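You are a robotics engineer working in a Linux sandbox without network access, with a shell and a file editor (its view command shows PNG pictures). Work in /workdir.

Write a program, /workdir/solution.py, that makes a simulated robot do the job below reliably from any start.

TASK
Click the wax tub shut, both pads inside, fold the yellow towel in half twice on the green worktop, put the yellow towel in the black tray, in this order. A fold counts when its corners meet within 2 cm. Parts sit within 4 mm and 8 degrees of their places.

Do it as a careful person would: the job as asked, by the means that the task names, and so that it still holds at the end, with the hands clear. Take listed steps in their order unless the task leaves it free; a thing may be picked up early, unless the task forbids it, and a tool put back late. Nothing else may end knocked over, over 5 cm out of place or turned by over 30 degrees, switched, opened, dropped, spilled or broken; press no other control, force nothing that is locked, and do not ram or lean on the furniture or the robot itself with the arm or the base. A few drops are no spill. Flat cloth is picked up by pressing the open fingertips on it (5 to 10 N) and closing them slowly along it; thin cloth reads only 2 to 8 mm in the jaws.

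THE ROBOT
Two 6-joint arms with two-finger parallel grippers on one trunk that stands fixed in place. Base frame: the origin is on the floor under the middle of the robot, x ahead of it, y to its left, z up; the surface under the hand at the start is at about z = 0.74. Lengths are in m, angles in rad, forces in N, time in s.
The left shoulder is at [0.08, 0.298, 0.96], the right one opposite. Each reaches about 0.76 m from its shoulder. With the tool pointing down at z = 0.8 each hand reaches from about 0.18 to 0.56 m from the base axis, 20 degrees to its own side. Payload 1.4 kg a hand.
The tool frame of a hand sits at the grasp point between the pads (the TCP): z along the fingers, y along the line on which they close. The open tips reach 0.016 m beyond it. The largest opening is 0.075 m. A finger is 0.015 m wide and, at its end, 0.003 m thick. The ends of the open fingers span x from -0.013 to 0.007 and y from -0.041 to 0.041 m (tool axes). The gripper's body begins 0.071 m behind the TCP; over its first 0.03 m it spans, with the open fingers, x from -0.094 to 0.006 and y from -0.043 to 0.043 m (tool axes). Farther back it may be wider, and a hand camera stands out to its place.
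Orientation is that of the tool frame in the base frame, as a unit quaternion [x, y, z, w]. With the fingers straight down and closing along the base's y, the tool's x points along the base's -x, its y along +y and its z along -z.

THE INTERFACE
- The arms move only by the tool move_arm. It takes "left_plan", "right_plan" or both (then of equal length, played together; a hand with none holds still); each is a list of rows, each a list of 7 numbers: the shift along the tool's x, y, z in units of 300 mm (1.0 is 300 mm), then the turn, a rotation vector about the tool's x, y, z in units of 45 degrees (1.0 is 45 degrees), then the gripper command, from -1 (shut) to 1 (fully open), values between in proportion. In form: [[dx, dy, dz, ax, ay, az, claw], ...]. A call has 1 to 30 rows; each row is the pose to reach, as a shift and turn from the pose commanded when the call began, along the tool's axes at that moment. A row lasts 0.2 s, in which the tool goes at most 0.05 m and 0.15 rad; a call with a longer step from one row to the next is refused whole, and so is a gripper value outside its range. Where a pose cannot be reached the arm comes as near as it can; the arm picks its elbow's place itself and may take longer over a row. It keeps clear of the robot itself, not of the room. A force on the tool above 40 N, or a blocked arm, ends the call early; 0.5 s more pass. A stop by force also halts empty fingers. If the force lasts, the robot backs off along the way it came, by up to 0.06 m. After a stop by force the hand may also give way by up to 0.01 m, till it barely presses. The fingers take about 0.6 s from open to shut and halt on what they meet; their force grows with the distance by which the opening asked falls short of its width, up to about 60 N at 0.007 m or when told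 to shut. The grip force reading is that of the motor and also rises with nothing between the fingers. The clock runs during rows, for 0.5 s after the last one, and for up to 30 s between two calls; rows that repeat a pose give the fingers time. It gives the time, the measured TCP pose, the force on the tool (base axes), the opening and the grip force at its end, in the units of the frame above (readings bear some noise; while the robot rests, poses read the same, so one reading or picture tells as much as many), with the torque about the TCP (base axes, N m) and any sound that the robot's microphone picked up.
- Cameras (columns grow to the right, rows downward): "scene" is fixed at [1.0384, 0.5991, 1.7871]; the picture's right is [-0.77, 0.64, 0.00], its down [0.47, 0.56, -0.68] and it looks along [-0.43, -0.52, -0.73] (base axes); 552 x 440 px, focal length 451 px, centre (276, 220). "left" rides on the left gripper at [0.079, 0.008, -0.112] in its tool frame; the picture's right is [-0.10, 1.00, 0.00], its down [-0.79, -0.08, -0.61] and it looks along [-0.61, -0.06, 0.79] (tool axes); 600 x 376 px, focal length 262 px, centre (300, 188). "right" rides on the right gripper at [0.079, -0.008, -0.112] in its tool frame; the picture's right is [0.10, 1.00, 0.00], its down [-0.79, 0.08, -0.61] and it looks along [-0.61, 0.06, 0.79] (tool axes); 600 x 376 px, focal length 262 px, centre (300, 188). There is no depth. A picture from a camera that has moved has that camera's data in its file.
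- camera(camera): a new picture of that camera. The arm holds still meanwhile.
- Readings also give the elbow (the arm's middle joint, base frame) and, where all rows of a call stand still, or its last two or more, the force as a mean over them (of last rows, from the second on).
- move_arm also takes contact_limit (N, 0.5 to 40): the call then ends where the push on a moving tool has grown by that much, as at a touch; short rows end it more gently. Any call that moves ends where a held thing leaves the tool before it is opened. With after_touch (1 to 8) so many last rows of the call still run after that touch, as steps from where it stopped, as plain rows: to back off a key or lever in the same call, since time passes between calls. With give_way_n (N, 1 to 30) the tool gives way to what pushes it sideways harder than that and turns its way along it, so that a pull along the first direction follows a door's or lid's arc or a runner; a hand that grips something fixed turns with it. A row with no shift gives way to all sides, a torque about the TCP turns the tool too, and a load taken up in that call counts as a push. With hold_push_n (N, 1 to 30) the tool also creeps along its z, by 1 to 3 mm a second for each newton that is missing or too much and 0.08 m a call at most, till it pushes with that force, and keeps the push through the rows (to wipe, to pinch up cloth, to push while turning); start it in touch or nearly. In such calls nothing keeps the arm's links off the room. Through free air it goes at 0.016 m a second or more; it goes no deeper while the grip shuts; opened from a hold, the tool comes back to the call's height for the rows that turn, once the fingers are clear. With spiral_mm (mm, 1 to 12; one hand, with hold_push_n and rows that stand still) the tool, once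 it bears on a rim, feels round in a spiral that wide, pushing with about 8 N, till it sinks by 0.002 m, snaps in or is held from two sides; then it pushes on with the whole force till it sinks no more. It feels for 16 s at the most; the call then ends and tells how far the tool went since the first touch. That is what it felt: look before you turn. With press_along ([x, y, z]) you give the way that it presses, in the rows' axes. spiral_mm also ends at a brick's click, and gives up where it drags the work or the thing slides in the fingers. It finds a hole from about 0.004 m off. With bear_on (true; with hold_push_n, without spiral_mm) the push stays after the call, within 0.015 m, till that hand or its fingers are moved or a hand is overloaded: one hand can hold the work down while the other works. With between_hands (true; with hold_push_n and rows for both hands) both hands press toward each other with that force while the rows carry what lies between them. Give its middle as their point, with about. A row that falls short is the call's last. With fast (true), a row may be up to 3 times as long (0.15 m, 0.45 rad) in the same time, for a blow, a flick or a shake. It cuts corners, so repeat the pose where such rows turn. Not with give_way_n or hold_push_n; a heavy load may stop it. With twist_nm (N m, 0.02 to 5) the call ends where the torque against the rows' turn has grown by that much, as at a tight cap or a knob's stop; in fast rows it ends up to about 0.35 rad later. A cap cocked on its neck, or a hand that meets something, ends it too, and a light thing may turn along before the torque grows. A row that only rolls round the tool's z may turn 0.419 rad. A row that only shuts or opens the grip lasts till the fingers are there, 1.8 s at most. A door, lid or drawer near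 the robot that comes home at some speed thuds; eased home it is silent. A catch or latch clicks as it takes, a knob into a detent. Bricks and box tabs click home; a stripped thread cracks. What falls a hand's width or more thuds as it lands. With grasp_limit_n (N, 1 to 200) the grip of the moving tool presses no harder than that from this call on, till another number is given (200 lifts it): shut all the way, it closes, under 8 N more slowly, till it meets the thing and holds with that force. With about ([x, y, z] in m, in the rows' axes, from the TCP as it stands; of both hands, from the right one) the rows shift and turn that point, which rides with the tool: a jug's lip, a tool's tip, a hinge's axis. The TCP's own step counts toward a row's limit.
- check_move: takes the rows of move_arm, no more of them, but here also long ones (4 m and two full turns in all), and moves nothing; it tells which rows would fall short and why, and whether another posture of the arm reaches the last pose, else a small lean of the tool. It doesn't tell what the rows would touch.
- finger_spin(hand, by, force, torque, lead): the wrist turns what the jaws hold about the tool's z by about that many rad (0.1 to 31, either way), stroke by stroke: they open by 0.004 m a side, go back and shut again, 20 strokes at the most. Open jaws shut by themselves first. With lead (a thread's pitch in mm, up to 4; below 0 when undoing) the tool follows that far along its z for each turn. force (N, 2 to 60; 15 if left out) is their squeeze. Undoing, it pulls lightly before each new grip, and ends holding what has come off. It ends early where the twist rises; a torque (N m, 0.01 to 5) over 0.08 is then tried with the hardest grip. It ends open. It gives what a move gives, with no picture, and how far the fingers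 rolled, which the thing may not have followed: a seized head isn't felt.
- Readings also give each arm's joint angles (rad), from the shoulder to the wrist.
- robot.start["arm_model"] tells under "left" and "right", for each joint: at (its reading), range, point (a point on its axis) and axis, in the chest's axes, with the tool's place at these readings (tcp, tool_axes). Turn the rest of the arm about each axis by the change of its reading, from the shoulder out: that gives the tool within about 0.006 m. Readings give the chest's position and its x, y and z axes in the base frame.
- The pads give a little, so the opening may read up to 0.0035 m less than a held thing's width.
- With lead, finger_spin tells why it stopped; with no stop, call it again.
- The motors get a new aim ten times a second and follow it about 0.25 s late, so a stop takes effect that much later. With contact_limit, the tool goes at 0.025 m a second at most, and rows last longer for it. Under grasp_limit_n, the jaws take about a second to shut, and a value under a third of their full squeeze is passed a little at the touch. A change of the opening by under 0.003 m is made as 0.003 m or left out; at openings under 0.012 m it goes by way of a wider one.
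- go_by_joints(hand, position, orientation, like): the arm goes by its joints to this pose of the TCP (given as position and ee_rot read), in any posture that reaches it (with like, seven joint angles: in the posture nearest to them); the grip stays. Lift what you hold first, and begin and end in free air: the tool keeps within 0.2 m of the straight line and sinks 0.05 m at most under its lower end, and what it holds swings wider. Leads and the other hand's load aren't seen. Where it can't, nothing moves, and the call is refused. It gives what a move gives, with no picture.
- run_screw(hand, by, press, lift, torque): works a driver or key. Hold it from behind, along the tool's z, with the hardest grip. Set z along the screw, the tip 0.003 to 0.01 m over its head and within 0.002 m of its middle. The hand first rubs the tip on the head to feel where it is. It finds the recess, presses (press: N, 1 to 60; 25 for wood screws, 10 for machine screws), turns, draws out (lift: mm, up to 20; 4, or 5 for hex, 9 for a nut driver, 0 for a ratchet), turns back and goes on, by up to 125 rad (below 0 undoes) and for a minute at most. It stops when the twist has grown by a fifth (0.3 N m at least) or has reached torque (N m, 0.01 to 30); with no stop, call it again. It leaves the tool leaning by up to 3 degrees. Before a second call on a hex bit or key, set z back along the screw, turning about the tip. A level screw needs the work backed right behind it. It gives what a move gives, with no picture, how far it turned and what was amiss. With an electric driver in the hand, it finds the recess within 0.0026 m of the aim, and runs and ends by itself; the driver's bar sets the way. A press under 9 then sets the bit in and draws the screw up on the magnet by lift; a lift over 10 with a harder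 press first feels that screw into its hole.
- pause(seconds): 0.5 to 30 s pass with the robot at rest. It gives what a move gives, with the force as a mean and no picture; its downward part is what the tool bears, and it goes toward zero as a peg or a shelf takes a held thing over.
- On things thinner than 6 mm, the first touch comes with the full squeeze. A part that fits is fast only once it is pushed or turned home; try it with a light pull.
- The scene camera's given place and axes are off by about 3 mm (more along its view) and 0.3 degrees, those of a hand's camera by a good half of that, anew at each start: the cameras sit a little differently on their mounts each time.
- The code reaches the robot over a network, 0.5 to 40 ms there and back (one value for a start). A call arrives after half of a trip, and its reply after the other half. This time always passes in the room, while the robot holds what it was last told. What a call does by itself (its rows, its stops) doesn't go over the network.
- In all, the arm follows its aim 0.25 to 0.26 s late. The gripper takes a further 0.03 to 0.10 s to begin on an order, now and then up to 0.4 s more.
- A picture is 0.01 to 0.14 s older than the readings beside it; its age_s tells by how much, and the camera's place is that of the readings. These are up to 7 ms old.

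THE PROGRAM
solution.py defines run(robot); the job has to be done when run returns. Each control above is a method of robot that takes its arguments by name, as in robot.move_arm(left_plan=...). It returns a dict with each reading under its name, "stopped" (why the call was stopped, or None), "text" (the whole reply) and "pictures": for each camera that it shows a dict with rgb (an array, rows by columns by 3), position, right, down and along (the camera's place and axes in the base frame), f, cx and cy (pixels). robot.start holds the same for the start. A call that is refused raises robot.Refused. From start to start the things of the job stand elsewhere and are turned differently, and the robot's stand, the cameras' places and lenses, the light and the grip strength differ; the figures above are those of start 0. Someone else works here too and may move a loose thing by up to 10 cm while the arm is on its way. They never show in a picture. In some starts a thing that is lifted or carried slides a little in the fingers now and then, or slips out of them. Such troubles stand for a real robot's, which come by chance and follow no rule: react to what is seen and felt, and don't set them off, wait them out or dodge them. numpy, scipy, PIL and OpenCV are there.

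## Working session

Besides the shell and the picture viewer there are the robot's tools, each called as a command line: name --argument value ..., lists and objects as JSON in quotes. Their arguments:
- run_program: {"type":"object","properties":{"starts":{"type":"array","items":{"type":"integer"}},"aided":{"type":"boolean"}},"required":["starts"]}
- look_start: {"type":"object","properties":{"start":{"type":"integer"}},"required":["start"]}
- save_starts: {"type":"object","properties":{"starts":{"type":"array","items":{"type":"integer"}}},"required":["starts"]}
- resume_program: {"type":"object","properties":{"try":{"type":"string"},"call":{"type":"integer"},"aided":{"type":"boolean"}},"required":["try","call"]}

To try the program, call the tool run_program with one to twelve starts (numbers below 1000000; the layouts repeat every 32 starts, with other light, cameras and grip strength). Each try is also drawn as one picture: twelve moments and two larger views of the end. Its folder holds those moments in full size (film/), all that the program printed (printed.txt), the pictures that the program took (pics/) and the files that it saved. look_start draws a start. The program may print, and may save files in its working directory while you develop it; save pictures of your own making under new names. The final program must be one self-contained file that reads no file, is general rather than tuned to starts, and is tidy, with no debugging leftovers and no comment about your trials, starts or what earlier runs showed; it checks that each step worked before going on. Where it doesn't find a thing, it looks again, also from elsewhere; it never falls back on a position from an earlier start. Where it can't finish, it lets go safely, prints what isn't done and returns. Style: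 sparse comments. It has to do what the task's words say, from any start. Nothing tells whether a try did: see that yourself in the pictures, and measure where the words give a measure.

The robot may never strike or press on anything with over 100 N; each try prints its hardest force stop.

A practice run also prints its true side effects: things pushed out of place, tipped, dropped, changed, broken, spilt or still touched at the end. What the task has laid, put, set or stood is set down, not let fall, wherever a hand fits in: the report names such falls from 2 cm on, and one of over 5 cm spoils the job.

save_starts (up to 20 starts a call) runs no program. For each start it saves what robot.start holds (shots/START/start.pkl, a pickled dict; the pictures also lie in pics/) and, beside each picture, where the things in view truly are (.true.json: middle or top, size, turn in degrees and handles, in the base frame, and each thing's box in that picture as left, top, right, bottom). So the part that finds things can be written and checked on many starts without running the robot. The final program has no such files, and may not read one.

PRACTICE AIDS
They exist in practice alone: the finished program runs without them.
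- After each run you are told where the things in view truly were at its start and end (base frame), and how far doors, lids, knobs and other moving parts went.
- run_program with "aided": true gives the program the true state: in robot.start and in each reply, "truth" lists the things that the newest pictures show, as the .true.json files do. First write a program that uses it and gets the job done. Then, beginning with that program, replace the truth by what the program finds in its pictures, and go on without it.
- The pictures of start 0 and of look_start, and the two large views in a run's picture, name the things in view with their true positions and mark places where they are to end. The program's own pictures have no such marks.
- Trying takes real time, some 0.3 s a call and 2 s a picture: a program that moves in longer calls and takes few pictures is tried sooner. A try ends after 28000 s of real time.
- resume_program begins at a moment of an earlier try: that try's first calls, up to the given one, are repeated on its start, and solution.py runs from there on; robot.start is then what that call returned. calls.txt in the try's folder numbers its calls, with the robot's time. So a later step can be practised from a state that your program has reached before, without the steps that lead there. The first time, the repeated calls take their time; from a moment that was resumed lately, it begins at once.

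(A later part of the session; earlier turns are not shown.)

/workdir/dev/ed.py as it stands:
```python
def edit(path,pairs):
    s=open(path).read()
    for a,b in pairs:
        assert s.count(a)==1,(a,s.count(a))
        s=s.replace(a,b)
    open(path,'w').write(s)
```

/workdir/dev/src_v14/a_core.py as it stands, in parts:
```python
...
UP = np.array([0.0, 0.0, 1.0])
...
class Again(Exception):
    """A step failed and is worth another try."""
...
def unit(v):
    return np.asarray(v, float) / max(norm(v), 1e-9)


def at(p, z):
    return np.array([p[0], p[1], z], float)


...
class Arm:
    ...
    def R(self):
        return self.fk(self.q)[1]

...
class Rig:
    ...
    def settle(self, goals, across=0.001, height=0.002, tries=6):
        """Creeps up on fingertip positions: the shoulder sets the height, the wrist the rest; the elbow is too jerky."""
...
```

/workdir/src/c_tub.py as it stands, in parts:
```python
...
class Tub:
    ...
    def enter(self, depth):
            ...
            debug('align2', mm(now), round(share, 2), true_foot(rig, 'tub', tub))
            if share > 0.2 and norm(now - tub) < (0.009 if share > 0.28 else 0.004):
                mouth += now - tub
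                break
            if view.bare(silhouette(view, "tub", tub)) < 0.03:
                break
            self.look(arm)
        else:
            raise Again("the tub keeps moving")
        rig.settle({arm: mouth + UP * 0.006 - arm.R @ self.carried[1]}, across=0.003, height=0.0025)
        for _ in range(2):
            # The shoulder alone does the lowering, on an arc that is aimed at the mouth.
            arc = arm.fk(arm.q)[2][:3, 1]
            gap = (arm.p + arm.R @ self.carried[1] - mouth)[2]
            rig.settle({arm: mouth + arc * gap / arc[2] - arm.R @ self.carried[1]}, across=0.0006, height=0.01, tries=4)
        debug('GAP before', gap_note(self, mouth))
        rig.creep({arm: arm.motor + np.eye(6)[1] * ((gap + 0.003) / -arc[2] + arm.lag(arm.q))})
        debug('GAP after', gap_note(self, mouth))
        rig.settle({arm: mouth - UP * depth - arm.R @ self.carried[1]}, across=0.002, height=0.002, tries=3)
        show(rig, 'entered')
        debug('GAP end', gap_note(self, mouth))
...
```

```bash
cd /workdir && sed -n 1,264p src/c_tub.py && cat src/f_tub.py && cat mk.sh
```

```text
def hand_points():
    """A rough shell of the fingers, open and gripping, the gripper's body and the camera, from the fingertips in tool axes."""
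    points = [(x, side * (opening / 2 + y), -0.076 * t)
              for opening in (OPEN, 0.04) for t in np.linspace(0, 1, 8) for side in (-1, 1)
              for x, y in ((0.008 - 0.016 * t, 0.0), (-0.012 - 0.06 * t, 0.0), (-0.03 * t, 0.004 + 0.036 * t))]
    points += [(x, y, -0.087) for x in (-0.096, -0.06, -0.03, 0.004) for y in (-0.06, -0.03, 0, 0.03, 0.06)]
    points += [(0.077 + x, y, -0.128 + z) for x in (-0.02, 0.02) for y in (-0.025, 0, 0.025) for z in (-0.02, 0.02)]
    return np.array(points)


def clearance(p, R, things):
    """The least distance between the hand and round things, given as (kind, foot)."""
    points = p + hand_points() @ R.T
    least = 1.0
    for kind, foot in things:
        radius, _, top = SHAPES[kind][0]
        across = np.linalg.norm(points[:, :2] - foot[:2], axis=1) - radius - 0.002
        least = min(least, np.maximum(across, points[:, 2] - foot[2] - top - 0.004).min())
    return least


def lookout(p, R, tilt):
    """Where a hand has to be for its camera to see a place past what it carries."""
    return at(p, CARRY) + np.cross(R[:, 1], UP) * np.clip(0.03 - 0.09 * tilt, 0, 0.04)


def hides(view, tub, foot):
    """Whether a place is seen within the tub's outline, as its label and contents are."""
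    u, v = view.pixel(foot + UP * 0.008).round().astype(int)
    mask = silhouette(view, "tub", tub)
    return 0 <= v < mask.shape[0] and 0 <= u < mask.shape[1] and bool(mask[v, u])


class Tub:
    """The left hand puts the pads into the tub and presses the lid on."""

    TILTS = np.radians([0, 5, -5, 10, -10, 15, -15, 20, -20, 25, -25, 30, 35, 40, 45, 48])

    def __init__(self, rig):
        self.rig, self.arm = rig, rig.left
        self.things = []
        self.tilt = 0.0
        self.level, self.pads = TABLE, 0
        self.carried = None

    def others(self, foot):
        return [(kind, other) for kind, other in self.things if norm(other[:2] - foot[:2]) > 0.02]

    def known(self, kind):
        return [foot for name, foot in self.things if name == kind]

    def note(self, view, kinds=KINDS):
        """Updates the list of things by a view; what it should show but doesn't is struck off."""
        for kind in kinds:
            feet = find_round(view, kind, self.level if view.arm else TABLE)
            if kind != "tub":
                feet = [foot for foot in feet if not any(hides(view, tub, foot) for tub in self.known("tub"))]
            for foot in self.known(kind):
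                gone = view.bare(silhouette(view, kind, foot)) > 0.6
                if not gone and all(norm(foot - new) > 0.035 for new in feet):
                    feet.append(foot)
            self.things = [item for item in self.things if item[0] != kind]
            self.things += [(kind, foot) for foot in feet[:2 if kind == "pad" else 1]]

    def look(self, arm=None):
        view = self.rig.look(arm)
        self.note(view, [kind for kind in KINDS[::-1] if not (self.carried and self.carried[0] == kind)])
        return view

    def posture(self, p, tilts):
        """The cost, tilt and orientation of the best way to hold the hand at p and above it: upright, clear and unstretched."""
        options, arm, others = [], self.arm, self.others(p)
        above = at(p, max(CARRY, p[2] + 0.04))
        for turn in np.radians([0, 20, -20, 40, -40, 60, -60, 80, -80, 100, -100]):
            for tilt in tilts:
                R = facing(arm.bearing(p) + turn, tilt)
                room = min(clearance(p, R, others), 0.015)
                if room > -0.004 and (p - 0.13 * R[:, 2])[0] > 0.23:
                    cost = 0.002 * abs(turn) + 0.0005 * norm(rotvec(arm.R.T @ R)) + 0.02 * abs(tilt) - room
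                    options.append((cost, tilt, R, False))
        while options:
            options.sort(key=lambda option: -option[0])
            cost, tilt, R, rated = options.pop()
            if not rated:
                bend = arm.bend(above, R)
                least = min(bend, arm.bend(lookout(p, R, tilt), R)) if p[2] > TABLE + RIM / 2 else bend
                options += [(cost + 0.035 * max(0.95 - least, 0), tilt, R, True)] if bend else []
            elif self.rig.allows(arm, [(above, R), (p, R)]):
                return cost, tilt, R
        return None

    def travel(self, p, R, **options):
        arm = self.arm
        high = max(CARRY, p[2])
        path = [(at(arm.p, high), arm.R)] if arm.p[2] < high - 0.015 else []
        if norm(rotvec(arm.R.T @ R)) > 2.3:
            # The short way round might lead past the wrist's stop.
            midway = at(arm.p + p + 0.3 * (arm.base - p), 2 * high) / 2
            path.append((midway, facing(arm.bearing(midway), self.tilt)))
        return self.rig.move({arm: path + [(at(p, high), R)] + ([(p, R)] if p[2] < high else [])}, **options)

    def nearest(self, kind, p):
        """The nearest thing of a kind; if none is known, it is sought from several places."""
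        for place in (None, (0.3, 0.3), (0.42, 0.15), (0.38, 0.48), (0.26, 0.1), (0.26, 0.5), (0.47, 0.3)):
            if self.known(kind):
                return min(self.known(kind), key=lambda foot: norm(foot[:2] - p[:2]))
            if place:
                self.travel(at(place, 0.95), facing(self.arm.bearing(place), 0.3 * (place[0] > 0.35)))
                self.look(self.arm)
            self.look()
        raise Trouble(f"the {kind} can't be found")

    def hover(self, kind, foot, tilts):
        """Goes above a thing, following it if it is moved. Returns its foot, the hand's orientation and the view."""
        rig, arm = self.rig, self.arm
        for _ in range(8):
            top = foot + UP * RIM * (kind == "tub")
            best = self.posture(top, tilts) or (not self.carried and self.posture(top, self.TILTS))
            if not best:
                raise Again(f"the {kind} is out of reach")
            _, self.tilt, R = best
            p = at(foot, CARRY)
            if self.carried:
                beyond = lookout(p, R, self.tilt)
                p = next((q for q in (beyond, (p + beyond) / 2) if rig.allows(arm, [(q, R)])), p)
            self.travel(p, R, opening=arm.opening if self.carried else OPEN)
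            view = self.look(arm)
            if self.carried:
                self.held(view)
            now, share = fit_round(view, kind, foot, height=1e-4 if self.carried else 0.004, reach=14)
            if share > 0.25 and norm(now[:2] - foot[:2]) < 0.012:
                return now, R, view
            debug('hover', kind, mm(foot), mm(now), round(share, 2))
            if share < 0.5:
                self.look()
                now = at(self.nearest(kind, foot), foot[2])
            foot = now
        raise Again(f"the {kind} isn't where it was seen")

    def held(self, view, least=0.62):
        """Where the carried thing's foot lies; it may have slid in the jaws."""
        arm = self.arm
        kind, offset, frame = self.carried
        if abs(arm.width - 2 * SHAPES[kind][0][0]) < 0.005:
            for reach in (4, 14):
                foot, share = fit_round(view, kind, arm.p + arm.R @ offset, arm.R @ frame, 0.004, reach, close=True)
                debug('held', kind, mm(foot), round(share, 2), mm(arm.R.T @ (foot - arm.p)), true_foot(self.rig, kind, foot))
                if share > least:
                    self.carried = (kind, arm.R.T @ (foot - arm.p), frame)
                    return foot
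        raise Again(f"the {kind} has slipped")

    def pick(self, kind, foot, tilts):
        """Feels for the worktop round a thing, rises a little and takes it."""
        rig, arm = self.rig, self.arm
        foot, R, _ = self.hover(kind, foot, tilts)
        # A tilted finger's lowest corner lies beside its middle.
        lowest = UP * 0.005 * abs(np.sin(self.tilt))
        for height, step, slack in ((0.036, 0.03, 0.02), (0.026, 0.004, 0.005)):
            if clearance(foot, R, self.others(foot)) < -0.006:
                raise Again("something is in the way")
            rig.move({arm: [(foot + UP * height + lowest, R)]}, step=step)
            now, share = fit_round(self.look(arm), kind, foot, height=0.004, reach=12)
            debug('pick', kind, mm(foot), mm(now), round(share, 2), true_foot(rig, kind, now), 'tilt', self.tilt)
            if share < 0.3 or norm(now[:2] - foot[:2]) > slack:
                raise Again(f"the {kind} has moved")
            foot = now
        rig.move({arm: [(foot - UP * 0.004 + lowest, R)]}, step=0.006)
        floor = arm.p[2] - lowest[2]
        show(rig, 'floor %.1f' % mm(floor - foot[2]))
        if floor > foot[2] + 0.012:
            raise Again("a finger has landed on something")
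        floor = min(floor, foot[2] + 0.007)
        grasp = at(foot, floor + GRIP_HEIGHT[kind]) + lowest * (kind == "lid")
        rig.move({arm: [(grasp, R)]}, step=0.004)
        rig.settle({arm: grasp}, across=0.002, height=0.0018)
        show(rig, 'settled %s' % mm(arm.p - grasp))
        self.carried = (kind, arm.R.T @ (at(foot, foot[2]) - arm.p), arm.R.T)
        rig.grip([arm], 0.0, grasp_limit_n=SQUEEZE[kind])
        self.things = self.others(foot)
        rig.move({arm: [(arm.p + UP * 0.025, R)]}, step=0.012)
        self.held(rig.look(arm))

    def let_go(self, opening=OPEN):
        arm = self.arm
        self.rig.grip([arm], opening, rows=1)
        self.carried = None
        if arm.p[2] < CARRY:
            self.rig.move({arm: [(at(arm.p, max(CARRY, arm.p[2] + 0.03)), arm.R)]}, step=0.015)

    def bare_places(self):
        """Places on the bare worktop that the hand can reach at any tilt, each with the orientation for it."""
        scene = self.look()
        green = scene.mask("green")
        ring = np.array([way(a) * r for a in np.arange(12) * np.pi / 6 for r in (0.015, 0.045)])
        places = [np.array([x, y, self.level]) for x in np.arange(0.3, 0.53, 0.025) for y in np.arange(0.1, 0.56, 0.025)]
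        for place in sorted(places, key=lambda p: norm(p[:2] - (0.38, 0.33))):
            u, v = np.clip(scene.pixel(place + ring).round().astype(int), 0, np.array(green.shape[::-1]) - 1).T
            if green[v, u].all() and all(norm(place - foot) > 0.085 for _, foot in self.things):
                best = self.posture(place, [self.tilt])
                if best:
                    yield place, best[2]

    def set_down(self):
        """Sets down what the hand still holds."""
        rig, arm = self.rig, self.arm
        if self.carried and arm.width > 0.01 and not rig.snapped:
            for place, R in islice(self.bare_places(), 4):
                low = place - UP * (R @ self.carried[1])[2]
                if not self.travel(place + UP * 0.03, R) and not rig.snapped:
                    rig.move({arm: [(low + UP * 0.001, R)]}, step=0.006)
                # A snap means that the tub has come along, wedged in the lid, and now stands shut.
                if rig.snapped or arm.p[2] < low[2] + 0.013:
                    self.things.append(("tub" if rig.snapped else self.carried[0], place))
                    break
            else:
                rig.move({arm: [(at(arm.p, TABLE), arm.R)]}, step=0.006, contact_limit=12)
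        self.let_go()

    def fetch(self, kind):
        """Takes a thing at a tilt that also suits the tub; if there is none, it is moved to a better place first."""
        mouth = self.nearest("tub", self.arm.p) + UP * RIM
        foot = self.nearest(kind, mouth)
        options = []
        for tilt in self.TILTS[(np.abs(self.TILTS - self.tilt) < np.radians(16)) & (self.TILTS >= min(self.tilt, -0.1))]:
            both = [self.posture(p, [tilt]) for p in (foot, mouth)]
            if all(both):
                options.append((both[0][0] + both[1][0], tilt))
        if options:
            return self.pick(kind, foot, [min(options)[1]])
        self.pick(kind, foot, self.TILTS)
        raise Again(f"the {kind} needs another grip")

    def inspect(self):
        """Looks at the tub with the empty hand and presses down what isn't home. Returns how many of its three parts are."""
        rig, arm = self.rig, self.arm
        for pressed in range(4):
            tub, R, view = self.hover("tub", self.nearest("tub", arm.p), self.TILTS)
            lid, share = fit_round(view, "lid", at(tub, self.level + LID_SEAT), height=0.004, reach=12, close=True)
            lidded = self.pads == 2 and share > 0.6
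            debug('shut', mm(lid - at(tub, self.level)), round(share, 2), true_foot(self.rig, 'lid', tub))
            if lidded and (rig.snapped or pressed) and abs(lid[2] - self.level - LID_SEAT) < 0.006:
                return 3
            if not lidded:
                if self.pads:
                    # Pads near the rim blur its outline, so its height is taken from before.
                    tub = fit_round(view, "tub", at(tub, self.level))[0]
                tub, share = fit_round(view, "mouth", tub, height=0.001 if self.pads else 0.004, reach=5)
                top, fit = filling(view, tub)
                debug('inspect', mm(tub), round(share, 2), true_foot(rig, 'tub', tub), mm(top), round(fit, 2), [t['foot_top_z'] + [t['tilt']] for t in truth(rig, 'wax pad')])
                if share > 0.5 and fit > 0.85 and (pressed or top < 0.053 or (share > 0.7 and top < 0.068)):
                    self.level = tub[2] if share > 0.85 else self.level
                    self.pads = int(top > 0.03) + int(top > 0.053)
                    return self.pads
            top = at(lid if lidded else tub, self.level + RIM)
            rig.move({arm: [(top + UP * 0.025, R)]}, opening=0.0, hold=3)
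            rig.move({arm: [(top - UP * 0.008 * (not lidded), R)]}, step=0.006)
            if lidded:
                self.press()
            self.let_go(0.0)
        raise Trouble("something is stuck in the tub's mouth")



def run(robot):
    robot = Counted(robot)
    rig = Rig(robot)
    P.update(variant(robot))
    tub = Tub(rig)
    try:
        tub.close(survey(rig))
        print("tub done")
    except (Trouble, Again, robot.Refused) as trouble:
        import traceback
        debug(traceback.format_exc())
        print(f"Not done: ({trouble}).")
    save()
#!/bin/sh
cd /workdir; cat src/a_core.py src/b_vision.py dev/dbg.py "$@" > solution.py; python3 -m py_compile solution.py; date
```

```bash
cd /workdir && ls | head -50 && ls dev | head -100 && grep -n "def gap_note" -A 25 src/*.py
```

```text
__pycache__
dev
mk.sh
pics
runs
shots
solution.py
src
start0
a1.py
a2.py
a3.py
a4.py
a5.py
a6.py
a7.pkl
a7.py
a8.py
a9.py
a_core_v2.py
a_core_v3.py
a_core_v4.py
a_core_v5.py
al.py
b_vision_v4.py
b_vision_v5.py
base0.py
bias.py
c.sh
c0.py
c_tub_v2.py
c_tub_v3.py
c_tub_v4.py
c_tub_v5.py
cases.txt
comb.py
cr.py
cre.pkl
cre.py
cre2.py
cz.py
d2.py
d3.py
d_towel_before.py
d_towel_final_v1.py
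d_towel_final_v2.py
d_towel_hooks.py
d_towel_v1.py
d_towel_v2.py
d_towel_v3.py
d_towel_v4.py
d_towel_v5.py
d_towel_v6.py
dbg.py
dv.py
e1.py
e2.py
e3.py
e4.py
e5.py
e6.py
e7.py
e8.py
e9.py
ed.py
ey.py
f1.py
f1s.py
f1t.py
f2.npy
f2.pkl
f2.py
f2s.py
f2t.py
f3.py
f4.py
f5.py
f6.py
f7.py
final.py
final_v1.py
final_v10.py
final_v11.py
final_v13.py
final_v14.py
final_v2.py
final_v3.py
final_v5.py
final_v7.py
final_v8.py
final_v9.py
fr.py
g.sh
g1.py
gw.py
h1.py
h2.py
h3.py
h4.py
hd.py
hp.py
kin.py
l2.py
lagstat.py
ld.py
lib.py
lidstat.py
mc.py
mc2.py
```

```bash
cd /workdir && grep -n "def gap_note" -A 25 dev/dbg.py; grep -n "def variant" -A 20 dev/dbg.py; ls runs | tail -12; grep -H "GAP.* lid" runs/174*/debug.txt | head -70
```

```text
97:def gap_note(tub, mouth):
98-    rig, arm = tub.rig, tub.arm
99-    kind = tub.carried[0]
100-    if kind != 'lid': return kind
101-    rig.truth = rig.robot.camera(camera='left').get('truth')
102-    T, L = truth(rig, 'wax tub'), truth(rig, 'tub lid')
103-    if not (T and L): return 'lid unseen'
104-    fx = unit(at(-arm.R[:, 0], 0)); M = np.array([fx, np.cross(UP, fx), UP])
105-    true = np.array(L[0]['centre']) - T[0]['centre'] - UP * (0.032 + 0.0075)
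106-    arc = arm.fk(arm.q)[2][:3, 1]
107-    return 'lid est %s true %s tilt %s/%s arc %s hand tilt %.2f F %s' % (mm(M @ (arm.p + arm.R @ tub.carried[1] - mouth + UP * 0.001)), mm(M @ true), L[0]['tilt'], T[0]['tilt'], (M @ arc / -arc[2]).round(2)[:2], tub.tilt, (M @ arm.force).round())
83:def variant(robot=None, key=None):
84-    D = eval(open('/workdir/dev/variants.txt').read())
85-    v = dict(D.get('all', {}), **D.get(which(robot) if key is None else key, {}))
86-    debug('VARIANT', v)
87-    return v
88-def restore_any(robot):
89-    import glob
90-    for path in sorted(glob.glob('/workdir/runs/*/state_*.pkl'))[::-1]:
91-        r = pickle.load(open(path, 'rb'))['rig']['reply']
92-        if abs(r['clock'] - robot.start['clock']) < 0.35 and norm(np.array(r['right_position']) - robot.start['right_position']) < 0.002:
93-            rig, state = restore(robot, path)
94-            debug('RESTORED', path)
95-            return rig, path
96-    raise RuntimeError('no state')
97-def gap_note(tub, mouth):
98-    rig, arm = tub.rig, tub.arm
99-    kind = tub.carried[0]
100-    if kind != 'lid': return kind
101-    rig.truth = rig.robot.camera(camera='left').get('truth')
102-    T, L = truth(rig, 'wax tub'), truth(rig, 'tub lid')
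103-    if not (T and L): return 'lid unseen'
171_start1165
171_start1166
171_start1167
172_start1167
173_start1167
174_start1122
174_start1134
174_start1139
174_start1142
174_start1147
174_start1155
174_start1167
runs/174_start1122/debug.txt: 148.7 GAP before lid est [3.1 0.2 7. ] true [2.6 1.2 7.5] tilt 1/0 arc [-0.42 -0.  ] hand tilt 0.00 F [-0. -0.  0.]
runs/174_start1122/debug.txt: 150.1 GAP after lid est [ 0.5  0.2 -0.3] true [-0.6  1.3  0.5] tilt 0/0 arc [-0.44 -0.  ] hand tilt 0.00 F [-0.  0.  1.]
runs/174_start1122/debug.txt: 151.2 GAP end lid est [ 0.5  0.2 -8.1] true [ 0.3  0.9 -7.5] tilt 1/0 arc [-0.46 -0.  ] hand tilt 0.00 F [-1. -1.  0.]
runs/174_start1134/debug.txt: 139.8 GAP before lid est [ 0.  -0.9  5.1] true [-0.5 -1.3  6.5] tilt 1/0 arc [-0.1   0.34] hand tilt 0.00 F [-1.  1. -1.]
runs/174_start1134/debug.txt: 141.0 GAP after lid est [-0.7  1.4 -1.8] true [-1.3  0.5 -0.5] tilt 1/0 arc [-0.1   0.36] hand tilt 0.00 F [-2.  2.  1.]
runs/174_start1134/debug.txt: 142.2 GAP end lid est [ -0.8   1.8 -10.5] true [ 0.   0.  -9.5] tilt 2/0 arc [-0.11  0.38] hand tilt 0.00 F [-1.  3.  1.]
runs/174_start1139/debug.txt: 162.7 GAP before lid est [1.  1.3 5.9] true [-2.1  0.7  6.5] tilt 0/0 arc [-0.21 -0.3 ] hand tilt 0.00 F [-1. -3.  0.]
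runs/174_start1139/debug.txt: 164.0 GAP after lid est [-0.7 -0.9 -0.9] true [-3.5 -0.7  0.5] tilt 1/0 arc [-0.22 -0.31] hand tilt 0.00 F [-1. -2.  2.]
runs/174_start1139/debug.txt: 168.1 GAP end lid est [ 0.3  0.8 -2.5] true [-2.8 -0.  -1.5] tilt 1/1 arc [-0.22 -0.32] hand tilt 0.00 F [-3. -4.  8.]
runs/174_start1139/debug.txt: 213.1 GAP before lid est [1.2 1.4 7. ] true [-0.   1.4  7.5] tilt 0/0 arc [-0.21 -0.3 ] hand tilt 0.00 F [ 0.  0. -0.]
runs/174_start1139/debug.txt: 214.5 GAP after lid est [-0.5 -1.1 -0.6] true [-2.1 -0.7  0.5] tilt 1/0 arc [-0.22 -0.31] hand tilt 0.00 F [-2. -3.  2.]
runs/174_start1139/debug.txt: 218.6 GAP end lid est [  1.    1.  -13.1] true [  0.    0.  -11.5] tilt 1/1 arc [-0.23 -0.34] hand tilt 0.00 F [-2. -3.  2.]
runs/174_start1142/debug.txt: 141.3 GAP before lid est [ 1.9 -0.   7.3] true [ 0.8 -0.7  9.5] tilt 1/0 arc [-0.46  0.01] hand tilt 0.00 F [-1.  0.  1.]
runs/174_start1142/debug.txt: 142.7 GAP after lid est [-2.3  0.  -1.5] true [-2.8 -0.2  0.5] tilt 1/0 arc [-0.49  0.01] hand tilt 0.00 F [0. 0. 0.]
runs/174_start1142/debug.txt: 147.4 GAP end lid est [-1.8  0.  -3.7] true [-2.8 -0.2 -0.5] tilt 2/0 arc [-0.5   0.01] hand tilt 0.00 F [-5.  0. 10.]
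runs/174_start1142/debug.txt: 196.7 GAP before lid est [2.  0.1 6.4] true [1.4 0.1 7.5] tilt 1/0 arc [-0.45  0.01] hand tilt 0.00 F [ 1.  0. -0.]
runs/174_start1142/debug.txt: 198.1 GAP after lid est [-1.4  0.1 -0.7] true [-2.2  0.6  1.5] tilt 2/0 arc [-0.48  0.01] hand tilt 0.00 F [-2.  0.  3.]
runs/174_start1142/debug.txt: 202.7 GAP end lid est [-0.7 -0.4 -3. ] true [-2.1 -0.9 -2.5] tilt 3/2 arc [-0.48  0.01] hand tilt 0.00 F [-4.  0. 10.]
runs/174_start1142/debug.txt: 246.1 GAP before lid est [ 3.1 -0.3  6.7] true [ 0.8 -0.7  8.5] tilt 1/0 arc [-0.46  0.01] hand tilt 0.00 F [ 0. -1. -0.]
runs/174_start1142/debug.txt: 247.6 GAP after lid est [-0.9 -0.2 -1.3] true [-2.8 -0.2  0.5] tilt 1/0 arc [-0.49  0.01] hand tilt 0.00 F [-1. -0.  2.]
runs/174_start1142/debug.txt: 251.9 GAP end lid est [-0.4 -0.2 -3.9] true [-2.8 -0.2 -1.5] tilt 3/1 arc [-0.5   0.01] hand tilt 0.00 F [-4. -1. 10.]
runs/174_start1142/debug.txt: 293.5 GAP before lid est [ 2.1 -0.3  5.9] true [ 0.8 -0.7  7.5] tilt 0/0 arc [-0.47  0.01] hand tilt 0.00 F [-2. -1.  0.]
runs/174_start1142/debug.txt: 294.9 GAP after lid est [-1.2 -0.2 -0.9] true [-2.1 -0.8  0.5] tilt 1/0 arc [-0.49  0.01] hand tilt 0.00 F [-2. -1.  3.]
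runs/174_start1142/debug.txt: 299.2 GAP end lid est [ 0.9 -0.  -2.7] true [-0.7 -0.8 -1.5] tilt 1/2 arc [-0.49  0.01] hand tilt 0.00 F [-3.  1.  9.]
runs/174_start1147/debug.txt: 161.7 GAP before lid est [ 3.1 -0.1  8. ] true [ 2.2 -0.6  8.5] tilt 1/0 arc [-0.39 -0.  ] hand tilt 0.00 F [-0.  0.  0.]
runs/174_start1147/debug.txt: 163.1 GAP after lid est [-0.4 -0.1  0.3] true [-2.  -0.4  0.5] tilt 1/0 arc [-0.42 -0.  ] hand tilt 0.00 F [-1.  1.  1.]
runs/174_start1147/debug.txt: 167.6 GAP end lid est [ 3.6 -0.  -1.4] true [-0.2  1.  -1.5] tilt 0/3 arc [-0.42 -0.  ] hand tilt 0.00 F [-4.  0.  8.]
runs/174_start1147/debug.txt: 216.3 GAP before lid est [2.6 0.1 6.5] true [1.  0.2 7.5] tilt 0/0 arc [-0.4 -0. ] hand tilt 0.00 F [ 2. -1.  0.]
runs/174_start1147/debug.txt: 217.7 GAP after lid est [-0.5  0.1 -0.9] true [-1.  -0.2 -0.5] tilt 1/0 arc [-0.42 -0.  ] hand tilt 0.00 F [-2. -0.  2.]
runs/174_start1147/debug.txt: 218.9 GAP end lid est [-0.5  0.1 -8.9] true [ 0.   0.  -8.5] tilt 1/0 arc [-0.44 -0.  ] hand tilt 0.00 F [-2. -0. -0.]
runs/174_start1155/debug.txt: 164.0 GAP before lid est [ 2.6 -0.6  6.8] true [0.9 0.3 6.5] tilt 1/0 arc [-0.45  0.  ] hand tilt 0.00 F [ 2. -0. -0.]
runs/174_start1155/debug.txt: 165.4 GAP after lid est [-1.1 -0.6 -1.1] true [-1.3  0.6 -0.5] tilt 2/0 arc [-0.48  0.  ] hand tilt 0.00 F [-0.  0.  1.]
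runs/174_start1155/debug.txt: 168.0 GAP end lid est [  1.5   0.2 -10.4] true [ 0.9  0.3 -9.5] tilt 2/0 arc [-0.5  0. ] hand tilt 0.00 F [-1. -1.  0.]
runs/174_start1167/debug.txt: 136.4 GAP before lid est [4.1 0.2 6.8] true [2.2 0.  6.5] tilt 1/0 arc [-0.69  0.  ] hand tilt 0.00 F [ 0. -1. -1.]
runs/174_start1167/debug.txt: 137.9 GAP after lid est [-0.4  0.2 -0.9] true [ 0.   0.  -1.5] tilt 1/0 arc [-0.74  0.  ] hand tilt 0.00 F [-1. -1.  1.]
runs/174_start1167/debug.txt: 139.3 GAP end lid est [-0.   0.1 -8.7] true [ 0.9  0.5 -9.5] tilt 2/0 arc [-0.78  0.  ] hand tilt 0.00 F [-1. -1.  1.]
```

```bash
cd /workdir && python3 - <<'E'
exec(open('dev/ed.py').read())
edit('src/c_tub.py',[('''            raise Again("the tub keeps moving")
        rig.settle({arm: mouth + UP * 0.006''','''            raise Again("the tub keeps moving")
        if self.carried[0] == "lid":
            # Its skirt meets the rim before the end of the arc below, so it is aimed a little ahead.
            mouth = mouth + unit(at(-arm.R[:, 0], 0)) * 0.0014
        rig.settle({arm: mouth + UP * 0.006''')])
E
cat dev/variants.txt; ./mk.sh src/c_tub.py src/d_towel.py src/e_survey.py src/f_tub.py
```

```text
{'all': dict()}
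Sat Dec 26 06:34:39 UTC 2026
```

run_program --starts '[1139,1142,1147,1167,1155,1134,640,641,642,643,644,645]' --aided true

```text
start 1139: the program ran to its end; ended at 172 s after 155 calls; force stops 0; side effects: none; picture: runs/175_start1139/film.png
truly, at the start (base frame, m): wax tub middle [0.488, 0.405, 0.772], turned 141.0 degrees; wax pad middle [0.659, 0.24, 0.748], turned 0.0 degrees; wax pad middle [0.575, 0.167, 0.748], turned 83.0 degrees; tub lid middle [0.394, 0.114, 0.747], turned 21.0 degrees; yellow towel middle [0.594, -0.083, 0.744], its own corners [[0.394, 0.059, 0.744], [0.442, -0.28, 0.743], [0.796, -0.234, 0.745], [0.744, 0.118, 0.744]], 98% lying open; green worktop top [0.652, -0.1, 0.74], turned -90.0 degrees; black tray top [0.51, -0.45, 0.744], turned -90.0 degrees
truly, at the end (base frame, m): wax tub middle [0.487, 0.406, 0.772], turned 141.0 degrees; tub lid middle [0.487, 0.406, 0.799], turned 4.0 degrees; yellow towel middle [0.594, -0.083, 0.744], its own corners [[0.394, 0.059, 0.744], [0.442, -0.28, 0.743], [0.796, -0.234, 0.745], [0.744, 0.118, 0.744]], 98% lying open; green worktop top [0.652, -0.1, 0.74], turned -90.0 degrees; black tray top [0.51, -0.45, 0.744], turned -90.0 degrees; black tray middle [0.51, -0.45, 0.76], turned -90.0 degrees
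tub done

start 1142: the program ran to its end; ended at 154 s after 171 calls; force stops 0; side effects: none; picture: runs/175_start1142/film.png
truly, at the start (base frame, m): wax tub middle [0.308, 0.513, 0.772], turned -179.0 degrees; wax pad middle [0.348, 0.246, 0.748], turned 36.0 degrees; wax pad middle [0.491, 0.424, 0.748], turned 131.0 degrees; tub lid middle [0.335, 0.374, 0.747], turned -47.0 degrees; yellow towel middle [0.431, 0.003, 0.744], its own corners [[0.233, 0.148, 0.744], [0.276, -0.192, 0.743], [0.631, -0.151, 0.745], [0.584, 0.202, 0.744]], 98% lying open; green worktop top [0.502, 0.0, 0.74], turned -90.0 degrees; black tray top [0.36, -0.35, 0.744], turned -90.0 degrees
truly, at the end (base frame, m): wax tub middle [0.233, 0.485, 0.772], turned -176.0 degrees; tub lid middle [0.233, 0.485, 0.799], turned -14.0 degrees; yellow towel middle [0.431, 0.003, 0.744], its own corners [[0.233, 0.148, 0.744], [0.276, -0.192, 0.743], [0.631, -0.151, 0.745], [0.584, 0.202, 0.744]], 98% lying open; green worktop top [0.502, 0.0, 0.74], turned -90.0 degrees; black tray top [0.36, -0.35, 0.744], turned -90.0 degrees; black tray middle [0.36, -0.35, 0.76], turned -90.0 degrees; red tray middle [0.26, 0.91, 0.753], turned -90.0 degrees
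tub done

start 1147: the program ran to its end; ended at 243 s after 234 calls; force stops 0; side effects: none; picture: runs/175_start1147/film.png
truly, at the start (base frame, m): wax tub middle [0.435, 0.223, 0.772], turned -26.0 degrees; wax pad middle [0.321, 0.062, 0.748], turned -19.0 degrees; wax pad middle [0.578, 0.117, 0.748], turned -74.0 degrees; tub lid middle [0.398, 0.321, 0.747], turned 70.0 degrees; yellow towel middle [0.509, -0.138, 0.744], its own corners [[0.297, -0.015, 0.744], [0.376, -0.349, 0.743], [0.724, -0.269, 0.745], [0.639, 0.076, 0.744]], 98% lying open; green worktop top [0.552, -0.15, 0.74], turned -90.0 degrees; black tray top [0.41, -0.5, 0.744], turned -90.0 degrees; red tray middle [0.31, 0.76, 0.753], turned -90.0 degrees
truly, at the end (base frame, m): wax tub middle [0.434, 0.222, 0.772], turned -26.0 degrees; tub lid middle [0.434, 0.222, 0.799], turned -59.0 degrees; yellow towel middle [0.509, -0.138, 0.744], its own corners [[0.297, -0.015, 0.744], [0.376, -0.349, 0.743], [0.724, -0.269, 0.745], [0.639, 0.076, 0.744]], 98% lying open; green worktop top [0.552, -0.15, 0.74], turned -90.0 degrees; black tray top [0.41, -0.5, 0.744], turned -90.0 degrees; black tray middle [0.41, -0.5, 0.76], turned -90.0 degrees
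tub done

start 1167: the program ran to its end; ended at 146 s after 180 calls; force stops 0; side effects: none; picture: runs/175_start1167/film.png
truly, at the start (base frame, m): wax tub middle [0.274, 0.189, 0.772], turned -72.0 degrees; wax pad middle [0.563, 0.268, 0.748], turned 122.0 degrees; wax pad middle [0.241, 0.109, 0.748], turned -9.0 degrees; tub lid middle [0.316, 0.079, 0.747], turned -176.0 degrees; yellow towel middle [0.492, -0.143, 0.744], its own corners [[0.287, -0.008, 0.744], [0.347, -0.346, 0.743], [0.699, -0.286, 0.745], [0.634, 0.064, 0.744]], 98% lying open; green worktop top [0.502, -0.15, 0.74], turned -90.0 degrees; black tray top [0.36, -0.5, 0.744], turned -90.0 degrees; black tray middle [0.36, -0.5, 0.76], turned -90.0 degrees
truly, at the end (base frame, m): wax tub middle [0.273, 0.19, 0.772], turned -72.0 degrees; tub lid middle [0.273, 0.19, 0.799], turned -162.0 degrees; yellow towel middle [0.492, -0.143, 0.744], its own corners [[0.287, -0.008, 0.744], [0.347, -0.346, 0.743], [0.699, -0.286, 0.745], [0.634, 0.064, 0.744]], 98% lying open; green worktop top [0.502, -0.15, 0.74], turned -90.0 degrees; black tray top [0.36, -0.5, 0.744], turned -90.0 degrees; black tray middle [0.36, -0.5, 0.76], turned -90.0 degrees
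tub done

start 1155: the program ran to its end; ended at 178 s after 170 calls; force stops 0; side effects: none; picture: runs/175_start1155/film.png
truly, at the start (base frame, m): wax tub middle [0.405, 0.176, 0.772], turned 116.0 degrees; wax pad middle [0.29, 0.117, 0.748], turned -167.0 degrees; wax pad middle [0.628, 0.195, 0.748], turned -116.0 degrees; tub lid middle [0.517, 0.326, 0.747], turned -112.0 degrees; yellow towel middle [0.489, -0.134, 0.744], its own corners [[0.281, -0.003, 0.744], [0.348, -0.34, 0.743], [0.699, -0.273, 0.745], [0.627, 0.075, 0.744]], 98% lying open; green worktop top [0.602, -0.15, 0.74], turned -90.0 degrees; black tray top [0.46, -0.5, 0.744], turned -90.0 degrees
truly, at the end (base frame, m): wax tub middle [0.405, 0.176, 0.772], turned 116.0 degrees; tub lid middle [0.405, 0.176, 0.799], turned -95.0 degrees; yellow towel middle [0.489, -0.134, 0.744], its own corners [[0.281, -0.003, 0.744], [0.348, -0.34, 0.743], [0.699, -0.273, 0.745], [0.627, 0.075, 0.744]], 98% lying open; green worktop top [0.602, -0.15, 0.74], turned -90.0 degrees; black tray top [0.46, -0.5, 0.744], turned -90.0 degrees; black tray middle [0.46, -0.5, 0.76], turned -90.0 degrees
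tub done

start 1134: the program ran to its end; ended at 142 s after 140 calls; force stops 0; side effects: none; picture: runs/175_start1134/film.png
truly, at the start (base frame, m): wax tub middle [0.494, 0.206, 0.772], turned 133.0 degrees; wax pad middle [0.29, 0.193, 0.748], turned 155.0 degrees; wax pad middle [0.461, 0.355, 0.748], turned -132.0 degrees; tub lid middle [0.321, 0.313, 0.747], turned 43.0 degrees; yellow towel middle [0.458, -0.081, 0.744], its own corners [[0.256, 0.057, 0.744], [0.31, -0.281, 0.743], [0.663, -0.228, 0.745], [0.604, 0.123, 0.744]], 98% lying open; green worktop top [0.552, -0.1, 0.74], turned -90.0 degrees; black tray top [0.41, -0.45, 0.744], turned -90.0 degrees; red tray middle [0.31, 0.81, 0.753], turned -90.0 degrees
truly, at the end (base frame, m): wax tub middle [0.492, 0.208, 0.772], turned 134.0 degrees; tub lid middle [0.492, 0.208, 0.799], turned 108.0 degrees; yellow towel middle [0.458, -0.081, 0.744], its own corners [[0.256, 0.057, 0.744], [0.31, -0.281, 0.743], [0.663, -0.228, 0.745], [0.604, 0.123, 0.744]], 98% lying open; green worktop top [0.552, -0.1, 0.74], turned -90.0 degrees; black tray top [0.41, -0.45, 0.744], turned -90.0 degrees; black tray middle [0.41, -0.45, 0.76], turned -90.0 degrees
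tub done

start 640: the program ran to its end; ended at 189 s after 161 calls; force stops 1, the hardest at 40 N; side effects: none; picture: runs/175_start640/film.png
truly, at the start (base frame, m): wax tub middle [0.521, 0.421, 0.772], turned -122.0 degrees; wax pad middle [0.546, 0.19, 0.748], turned -23.0 degrees; wax pad middle [0.328, 0.356, 0.748], turned 1.0 degrees; tub lid middle [0.442, 0.222, 0.747], turned 128.0 degrees; yellow towel middle [0.498, -0.047, 0.744], its own corners [[0.304, 0.104, 0.744], [0.338, -0.238, 0.743], [0.693, -0.206, 0.745], [0.656, 0.147, 0.744]], 97% lying open; green worktop top [0.602, -0.05, 0.74], turned -90.0 degrees; black tray top [0.46, -0.4, 0.744], turned -90.0 degrees
truly, at the end (base frame, m): wax tub middle [0.389, 0.348, 0.772], turned -29.0 degrees; tub lid middle [0.389, 0.348, 0.799], turned 149.0 degrees; yellow towel middle [0.498, -0.047, 0.744], its own corners [[0.304, 0.104, 0.744], [0.338, -0.238, 0.743], [0.693, -0.206, 0.745], [0.656, 0.147, 0.744]], 97% lying open; green worktop top [0.602, -0.05, 0.74], turned -90.0 degrees; black tray top [0.46, -0.4, 0.744], turned -90.0 degrees; black tray middle [0.46, -0.4, 0.76], turned -90.0 degrees
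tub done

start 641: the program ran to its end; ended at 148 s after 139 calls; force stops 0; side effects: none; picture: runs/175_start641/film.png
truly, at the start (base frame, m): wax tub middle [0.473, 0.49, 0.772], turned -164.0 degrees; wax pad middle [0.36, 0.364, 0.748], turned -97.0 degrees; wax pad middle [0.516, 0.244, 0.748], turned 112.0 degrees; tub lid middle [0.497, 0.383, 0.747], turned -170.0 degrees; yellow towel middle [0.548, 0.026, 0.744], its own corners [[0.344, 0.162, 0.744], [0.402, -0.176, 0.743], [0.754, -0.119, 0.745], [0.692, 0.231, 0.744]], 98% lying open; green worktop top [0.652, 0.0, 0.74], turned -90.0 degrees; black tray top [0.51, -0.35, 0.744], turned -90.0 degrees
truly, at the end (base frame, m): wax tub middle [0.473, 0.489, 0.772], turned -165.0 degrees; tub lid middle [0.473, 0.489, 0.799], turned 144.0 degrees; yellow towel middle [0.548, 0.026, 0.744], its own corners [[0.344, 0.162, 0.744], [0.402, -0.176, 0.743], [0.754, -0.119, 0.745], [0.692, 0.231, 0.744]], 98% lying open; green worktop top [0.652, 0.0, 0.74], turned -90.0 degrees; black tray top [0.51, -0.35, 0.744], turned -90.0 degrees; black tray middle [0.51, -0.35, 0.76], turned -90.0 degrees
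tub done

start 642: the program ran to its end; ended at 228 s after 218 calls; force stops 1, the hardest at 40 N; side effects: none; picture: runs/175_start642/film.png
truly, at the start (base frame, m): wax tub middle [0.426, 0.425, 0.772], turned 135.0 degrees; wax pad middle [0.539, 0.415, 0.748], turned 43.0 degrees; wax pad middle [0.638, 0.208, 0.748], turned -52.0 degrees; tub lid middle [0.418, 0.275, 0.747], turned 55.0 degrees; yellow towel middle [0.516, -0.048, 0.744], its own corners [[0.322, 0.102, 0.744], [0.357, -0.24, 0.743], [0.712, -0.206, 0.745], [0.673, 0.147, 0.744]], 98% lying open; green worktop top [0.602, -0.05, 0.74], turned -90.0 degrees; black tray top [0.46, -0.4, 0.744], turned -90.0 degrees; red tray middle [0.36, 0.86, 0.753], turned -90.0 degrees
truly, at the end (base frame, m): wax tub middle [0.425, 0.425, 0.772], turned 134.0 degrees; tub lid middle [0.425, 0.425, 0.799], turned 78.0 degrees; yellow towel middle [0.516, -0.048, 0.744], its own corners [[0.322, 0.102, 0.744], [0.357, -0.24, 0.743], [0.712, -0.206, 0.745], [0.673, 0.147, 0.744]], 98% lying open; green worktop top [0.602, -0.05, 0.74], turned -90.0 degrees; black tray top [0.46, -0.4, 0.744], turned -90.0 degrees; black tray middle [0.46, -0.4, 0.76], turned -90.0 degrees
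tub done

start 643: the program ran to its end; ended at 172 s after 164 calls; force stops 0; side effects: none; picture: runs/175_start643/film.png
truly, at the start (base frame, m): wax tub middle [0.405, 0.176, 0.772], turned 116.0 degrees; wax pad middle [0.29, 0.117, 0.748], turned -167.0 degrees; wax pad middle [0.628, 0.195, 0.748], turned -116.0 degrees; tub lid middle [0.517, 0.326, 0.747], turned -112.0 degrees; yellow towel middle [0.489, -0.134, 0.744], its own corners [[0.281, -0.003, 0.744], [0.348, -0.34, 0.743], [0.699, -0.273, 0.745], [0.627, 0.075, 0.744]], 98% lying open; green worktop top [0.602, -0.15, 0.74], turned -90.0 degrees; black tray top [0.46, -0.5, 0.744], turned -90.0 degrees
truly, at the end (base frame, m): wax tub middle [0.405, 0.177, 0.772], turned 115.0 degrees; tub lid middle [0.405, 0.177, 0.799], turned -95.0 degrees; yellow towel middle [0.489, -0.134, 0.744], its own corners [[0.281, -0.003, 0.744], [0.348, -0.34, 0.743], [0.699, -0.273, 0.745], [0.627, 0.075, 0.744]], 98% lying open; green worktop top [0.602, -0.15, 0.74], turned -90.0 degrees; black tray top [0.46, -0.5, 0.744], turned -90.0 degrees; black tray middle [0.46, -0.5, 0.76], turned -90.0 degrees
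tub done

start 644: the program ran to its end; ended at 176 s after 168 calls; force stops 0; side effects: none; picture: runs/175_start644/film.png
truly, at the start (base frame, m): wax tub middle [0.419, 0.174, 0.772], turned 169.0 degrees; wax pad middle [0.602, 0.212, 0.748], turned 180.0 degrees; wax pad middle [0.515, 0.113, 0.748], turned 36.0 degrees; tub lid middle [0.298, 0.3, 0.747], turned 16.0 degrees; yellow towel middle [0.476, -0.146, 0.744], its own corners [[0.281, 0.003, 0.744], [0.318, -0.339, 0.743], [0.673, -0.303, 0.745], [0.632, 0.05, 0.744]], 98% lying open; green worktop top [0.602, -0.15, 0.74], turned -90.0 degrees; black tray top [0.46, -0.5, 0.744], turned -90.0 degrees
truly, at the end (base frame, m): wax tub middle [0.418, 0.174, 0.772], turned 169.0 degrees; tub lid middle [0.418, 0.174, 0.799], turned -3.0 degrees; yellow towel middle [0.476, -0.146, 0.744], its own corners [[0.281, 0.003, 0.744], [0.318, -0.339, 0.743], [0.673, -0.303, 0.745], [0.632, 0.05, 0.744]], 98% lying open; green worktop top [0.602, -0.15, 0.74], turned -90.0 degrees; black tray top [0.46, -0.5, 0.744], turned -90.0 degrees; black tray middle [0.46, -0.5, 0.76], turned -90.0 degrees
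tub done

start 645: the program ran to its end; ended at 173 s after 175 calls; force stops 0; side effects: none; picture: runs/175_start645/film.png
truly, at the start (base frame, m): wax tub middle [0.343, 0.304, 0.772], turned -173.0 degrees; wax pad middle [0.528, 0.32, 0.748], turned 60.0 degrees; wax pad middle [0.434, 0.446, 0.748], turned -103.0 degrees; tub lid middle [0.209, 0.316, 0.747], turned -86.0 degrees; yellow towel middle [0.45, 0.013, 0.744], its own corners [[0.25, 0.155, 0.744], [0.299, -0.185, 0.743], [0.652, -0.137, 0.745], [0.599, 0.214, 0.744]], 98% lying open; green worktop top [0.502, 0.0, 0.74], turned -90.0 degrees; black tray top [0.36, -0.35, 0.744], turned -90.0 degrees; black tray middle [0.36, -0.35, 0.76], turned -90.0 degrees
truly, at the end (base frame, m): wax tub middle [0.344, 0.305, 0.772], turned -172.0 degrees; tub lid middle [0.344, 0.305, 0.799], turned -91.0 degrees; yellow towel middle [0.45, 0.013, 0.744], its own corners [[0.25, 0.155, 0.744], [0.299, -0.185, 0.743], [0.652, -0.137, 0.745], [0.599, 0.214, 0.744]], 98% lying open; green worktop top [0.502, 0.0, 0.74], turned -90.0 degrees; black tray top [0.36, -0.35, 0.744], turned -90.0 degrees; black tray middle [0.36, -0.35, 0.76], turned -90.0 degrees
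tub done
```

```bash
cd /workdir && grep -H -E "GAP (after|end) lid|AGAIN" runs/175*/debug.txt | sed 's#runs/175_start##; s#/debug.txt##'
```

```text
1134: 131.3 GAP after lid est [-0.8  2.6 -6. ] true [-0.4  0.9 -5.5] tilt 2/0 arc [-0.11  0.36] hand tilt 0.00 F [-1.  3. -1.]
1134: 132.5 GAP end lid est [-0.4  1.1 -8.8] true [ 0.4 -0.9 -8.5] tilt 2/0 arc [-0.11  0.37] hand tilt 0.00 F [-2.  2.  1.]
1139:  44.2 AGAIN the pad needs another grip
1139: 160.8 GAP after lid est [-0.4 -0.2 -1.8] true [-1.4 -0.  -0.5] tilt 1/0 arc [-0.22 -0.31] hand tilt 0.00 F [-1. -1.  2.]
1139: 163.3 GAP end lid est [ -0.3  -0.2 -10.9] true [ -0.7   0.7 -10.5] tilt 1/0 arc [-0.23 -0.33] hand tilt 0.00 F [-0. -0.  0.]
1142: 143.3 GAP after lid est [-2.6 -0.3 -1.6] true [-1.4  0.1 -0.5] tilt 1/0 arc [-0.64  0.01] hand tilt 0.00 F [-1. -1.  1.]
1142: 144.7 GAP end lid est [-0.7 -0.3 -7.5] true [ 0.   0.  -6.5] tilt 1/0 arc [-0.66  0.01] hand tilt 0.00 F [-0. -0.  2.]
1147:  44.6 AGAIN the pad needs another grip
1147: 171.9 GAP after lid est [-1.7 -0.3 -0.1] true [-2.  -0.4  0.5] tilt 1/0 arc [-0.42 -0.01] hand tilt 0.00 F [-3.  0.  5.]
1147: 176.3 GAP end lid est [ 2.4  0.5 -1.4] true [ 0.   0.  -2.5] tilt 1/4 arc [-0.42 -0.01] hand tilt 0.00 F [-5.  1. 10.]
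1147: 179.4 AGAIN the lid doesn't snap on
1147: 195.1 AGAIN the lid has moved
1147: 231.8 GAP after lid est [-0.8 -0.2 -0.9] true [-1.  -0.2 -0.5] tilt 0/0 arc [-0.42 -0.  ] hand tilt 0.00 F [-2.  1.  5.]
1147: 233.9 GAP end lid est [ -0.9  -0.2 -10. ] true [  0.    0.  -10.5] tilt 1/0 arc [-0.45 -0.  ] hand tilt 0.00 F [-3.  0.  1.]
1155:  80.9 AGAIN the pad needs another grip
1155: 166.7 GAP after lid est [-1.7 -0.2  0.1] true [-0.9 -0.3  0.5] tilt 2/0 arc [-0.46 -0.  ] hand tilt 0.00 F [-1.  0.  2.]
1155: 169.1 GAP end lid est [-0.3 -0.2 -9.8] true [ 0.   0.  -9.5] tilt 2/0 arc [-0.49 -0.  ] hand tilt 0.00 F [-1.  1.  0.]
1167: 134.4 GAP after lid est [-1.5 -0.4 -0.7] true [-0.9 -0.5 -0.5] tilt 1/0 arc [-0.74  0.  ] hand tilt 0.00 F [0. 1. 2.]
1167: 136.9 GAP end lid est [-0.4 -0.4 -9.7] true [ 0.   0.  -9.5] tilt 1/0 arc [-0.78  0.  ] hand tilt 0.00 F [-1. -0.  1.]
640: 136.8 GAP after lid est [ 0.1 -0.4  0.6] true [ 2.  -0.2  0.5] tilt 2/0 arc [ 0.02 -0.33] hand tilt 0.00 F [0. 1. 4.]
640: 140.8 GAP end lid est [-3.3  1.2 -1.4] true [ 1.1  0.9 -1.5] tilt 0/4 arc [ 0.02 -0.34] hand tilt 0.00 F [ 1. -5.  8.]
640: 147.8 AGAIN the lid doesn't snap on
641: 137.9 GAP after lid est [-0.   0.5  0.1] true [ 2.8  0.5 -0.5] tilt 0/0 arc [-0.1  -0.35] hand tilt 0.00 F [-0. -1.  2.]
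641: 140.3 GAP end lid est [ -1.4   0.5 -10.6] true [  0.    0.  -10.5] tilt 1/0 arc [-0.11 -0.37] hand tilt 0.00 F [1. 1. 4.]
642:  83.1 AGAIN the pad needs another grip
642: 165.9 GAP after lid est [ 0.8 -0.3  0.2] true [ 2.2  0.3 -0.5] tilt 0/1 arc [-0.45 -0.  ] hand tilt 0.00 F [-3. -0.  3.]
642: 170.5 GAP end lid est [ 1.2 -0.3 -1.6] true [ 2.2  0.3 -0.5] tilt 1/1 arc [-0.45 -0.  ] hand tilt 0.00 F [-4.  0.  9.]
642: 173.5 AGAIN the lid doesn't snap on
642: 218.8 GAP after lid est [-1.6 -0.3 -1.5] true [ 0.   0.  -2.5] tilt 1/0 arc [-0.45 -0.  ] hand tilt 0.00 F [-1.  1.  2.]
642: 219.9 GAP end lid est [-1.2 -0.3 -8.1] true [ 0.   0.  -9.5] tilt 1/0 arc [-0.47 -0.  ] hand tilt 0.00 F [-2.  0.  0.]
643:  80.6 AGAIN the pad needs another grip
643: 162.2 GAP after lid est [-1.5  0.5 -1.8] true [-0.3  0.9 -0.5] tilt 2/0 arc [-0.46 -0.  ] hand tilt 0.00 F [-1.  0.  1.]
643: 163.4 GAP end lid est [-1.2  0.2 -8.6] true [ 0.   0.  -7.5] tilt 2/0 arc [-0.48 -0.  ] hand tilt 0.00 F [-1. -0.  1.]
644:  85.0 AGAIN the pad needs another grip
644: 166.0 GAP after lid est [-1.1 -0.1 -1.6] true [-0.9 -0.3 -0.5] tilt 1/0 arc [-0.41 -0.01] hand tilt 0.00 F [-2. -1.  1.]
644: 167.2 GAP end lid est [-0.3 -0.1 -8. ] true [ 0.   0.  -7.5] tilt 2/0 arc [-0.43 -0.01] hand tilt 0.00 F [-2.  1.  1.]
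645: 116.9 AGAIN the lid needs another grip
645: 162.2 GAP after lid est [-1.9  0.4 -1.5] true [ 0.   1.  -1.5] tilt 1/0 arc [-0.6   0.02] hand tilt 0.00 F [-0. -1.  1.]
645: 164.6 GAP end lid est [-0.2  0.3 -8.2] true [ 1.  -0.  -7.5] tilt 1/0 arc [-0.62  0.02] hand tilt 0.00 F [1. 0. 0.]
```

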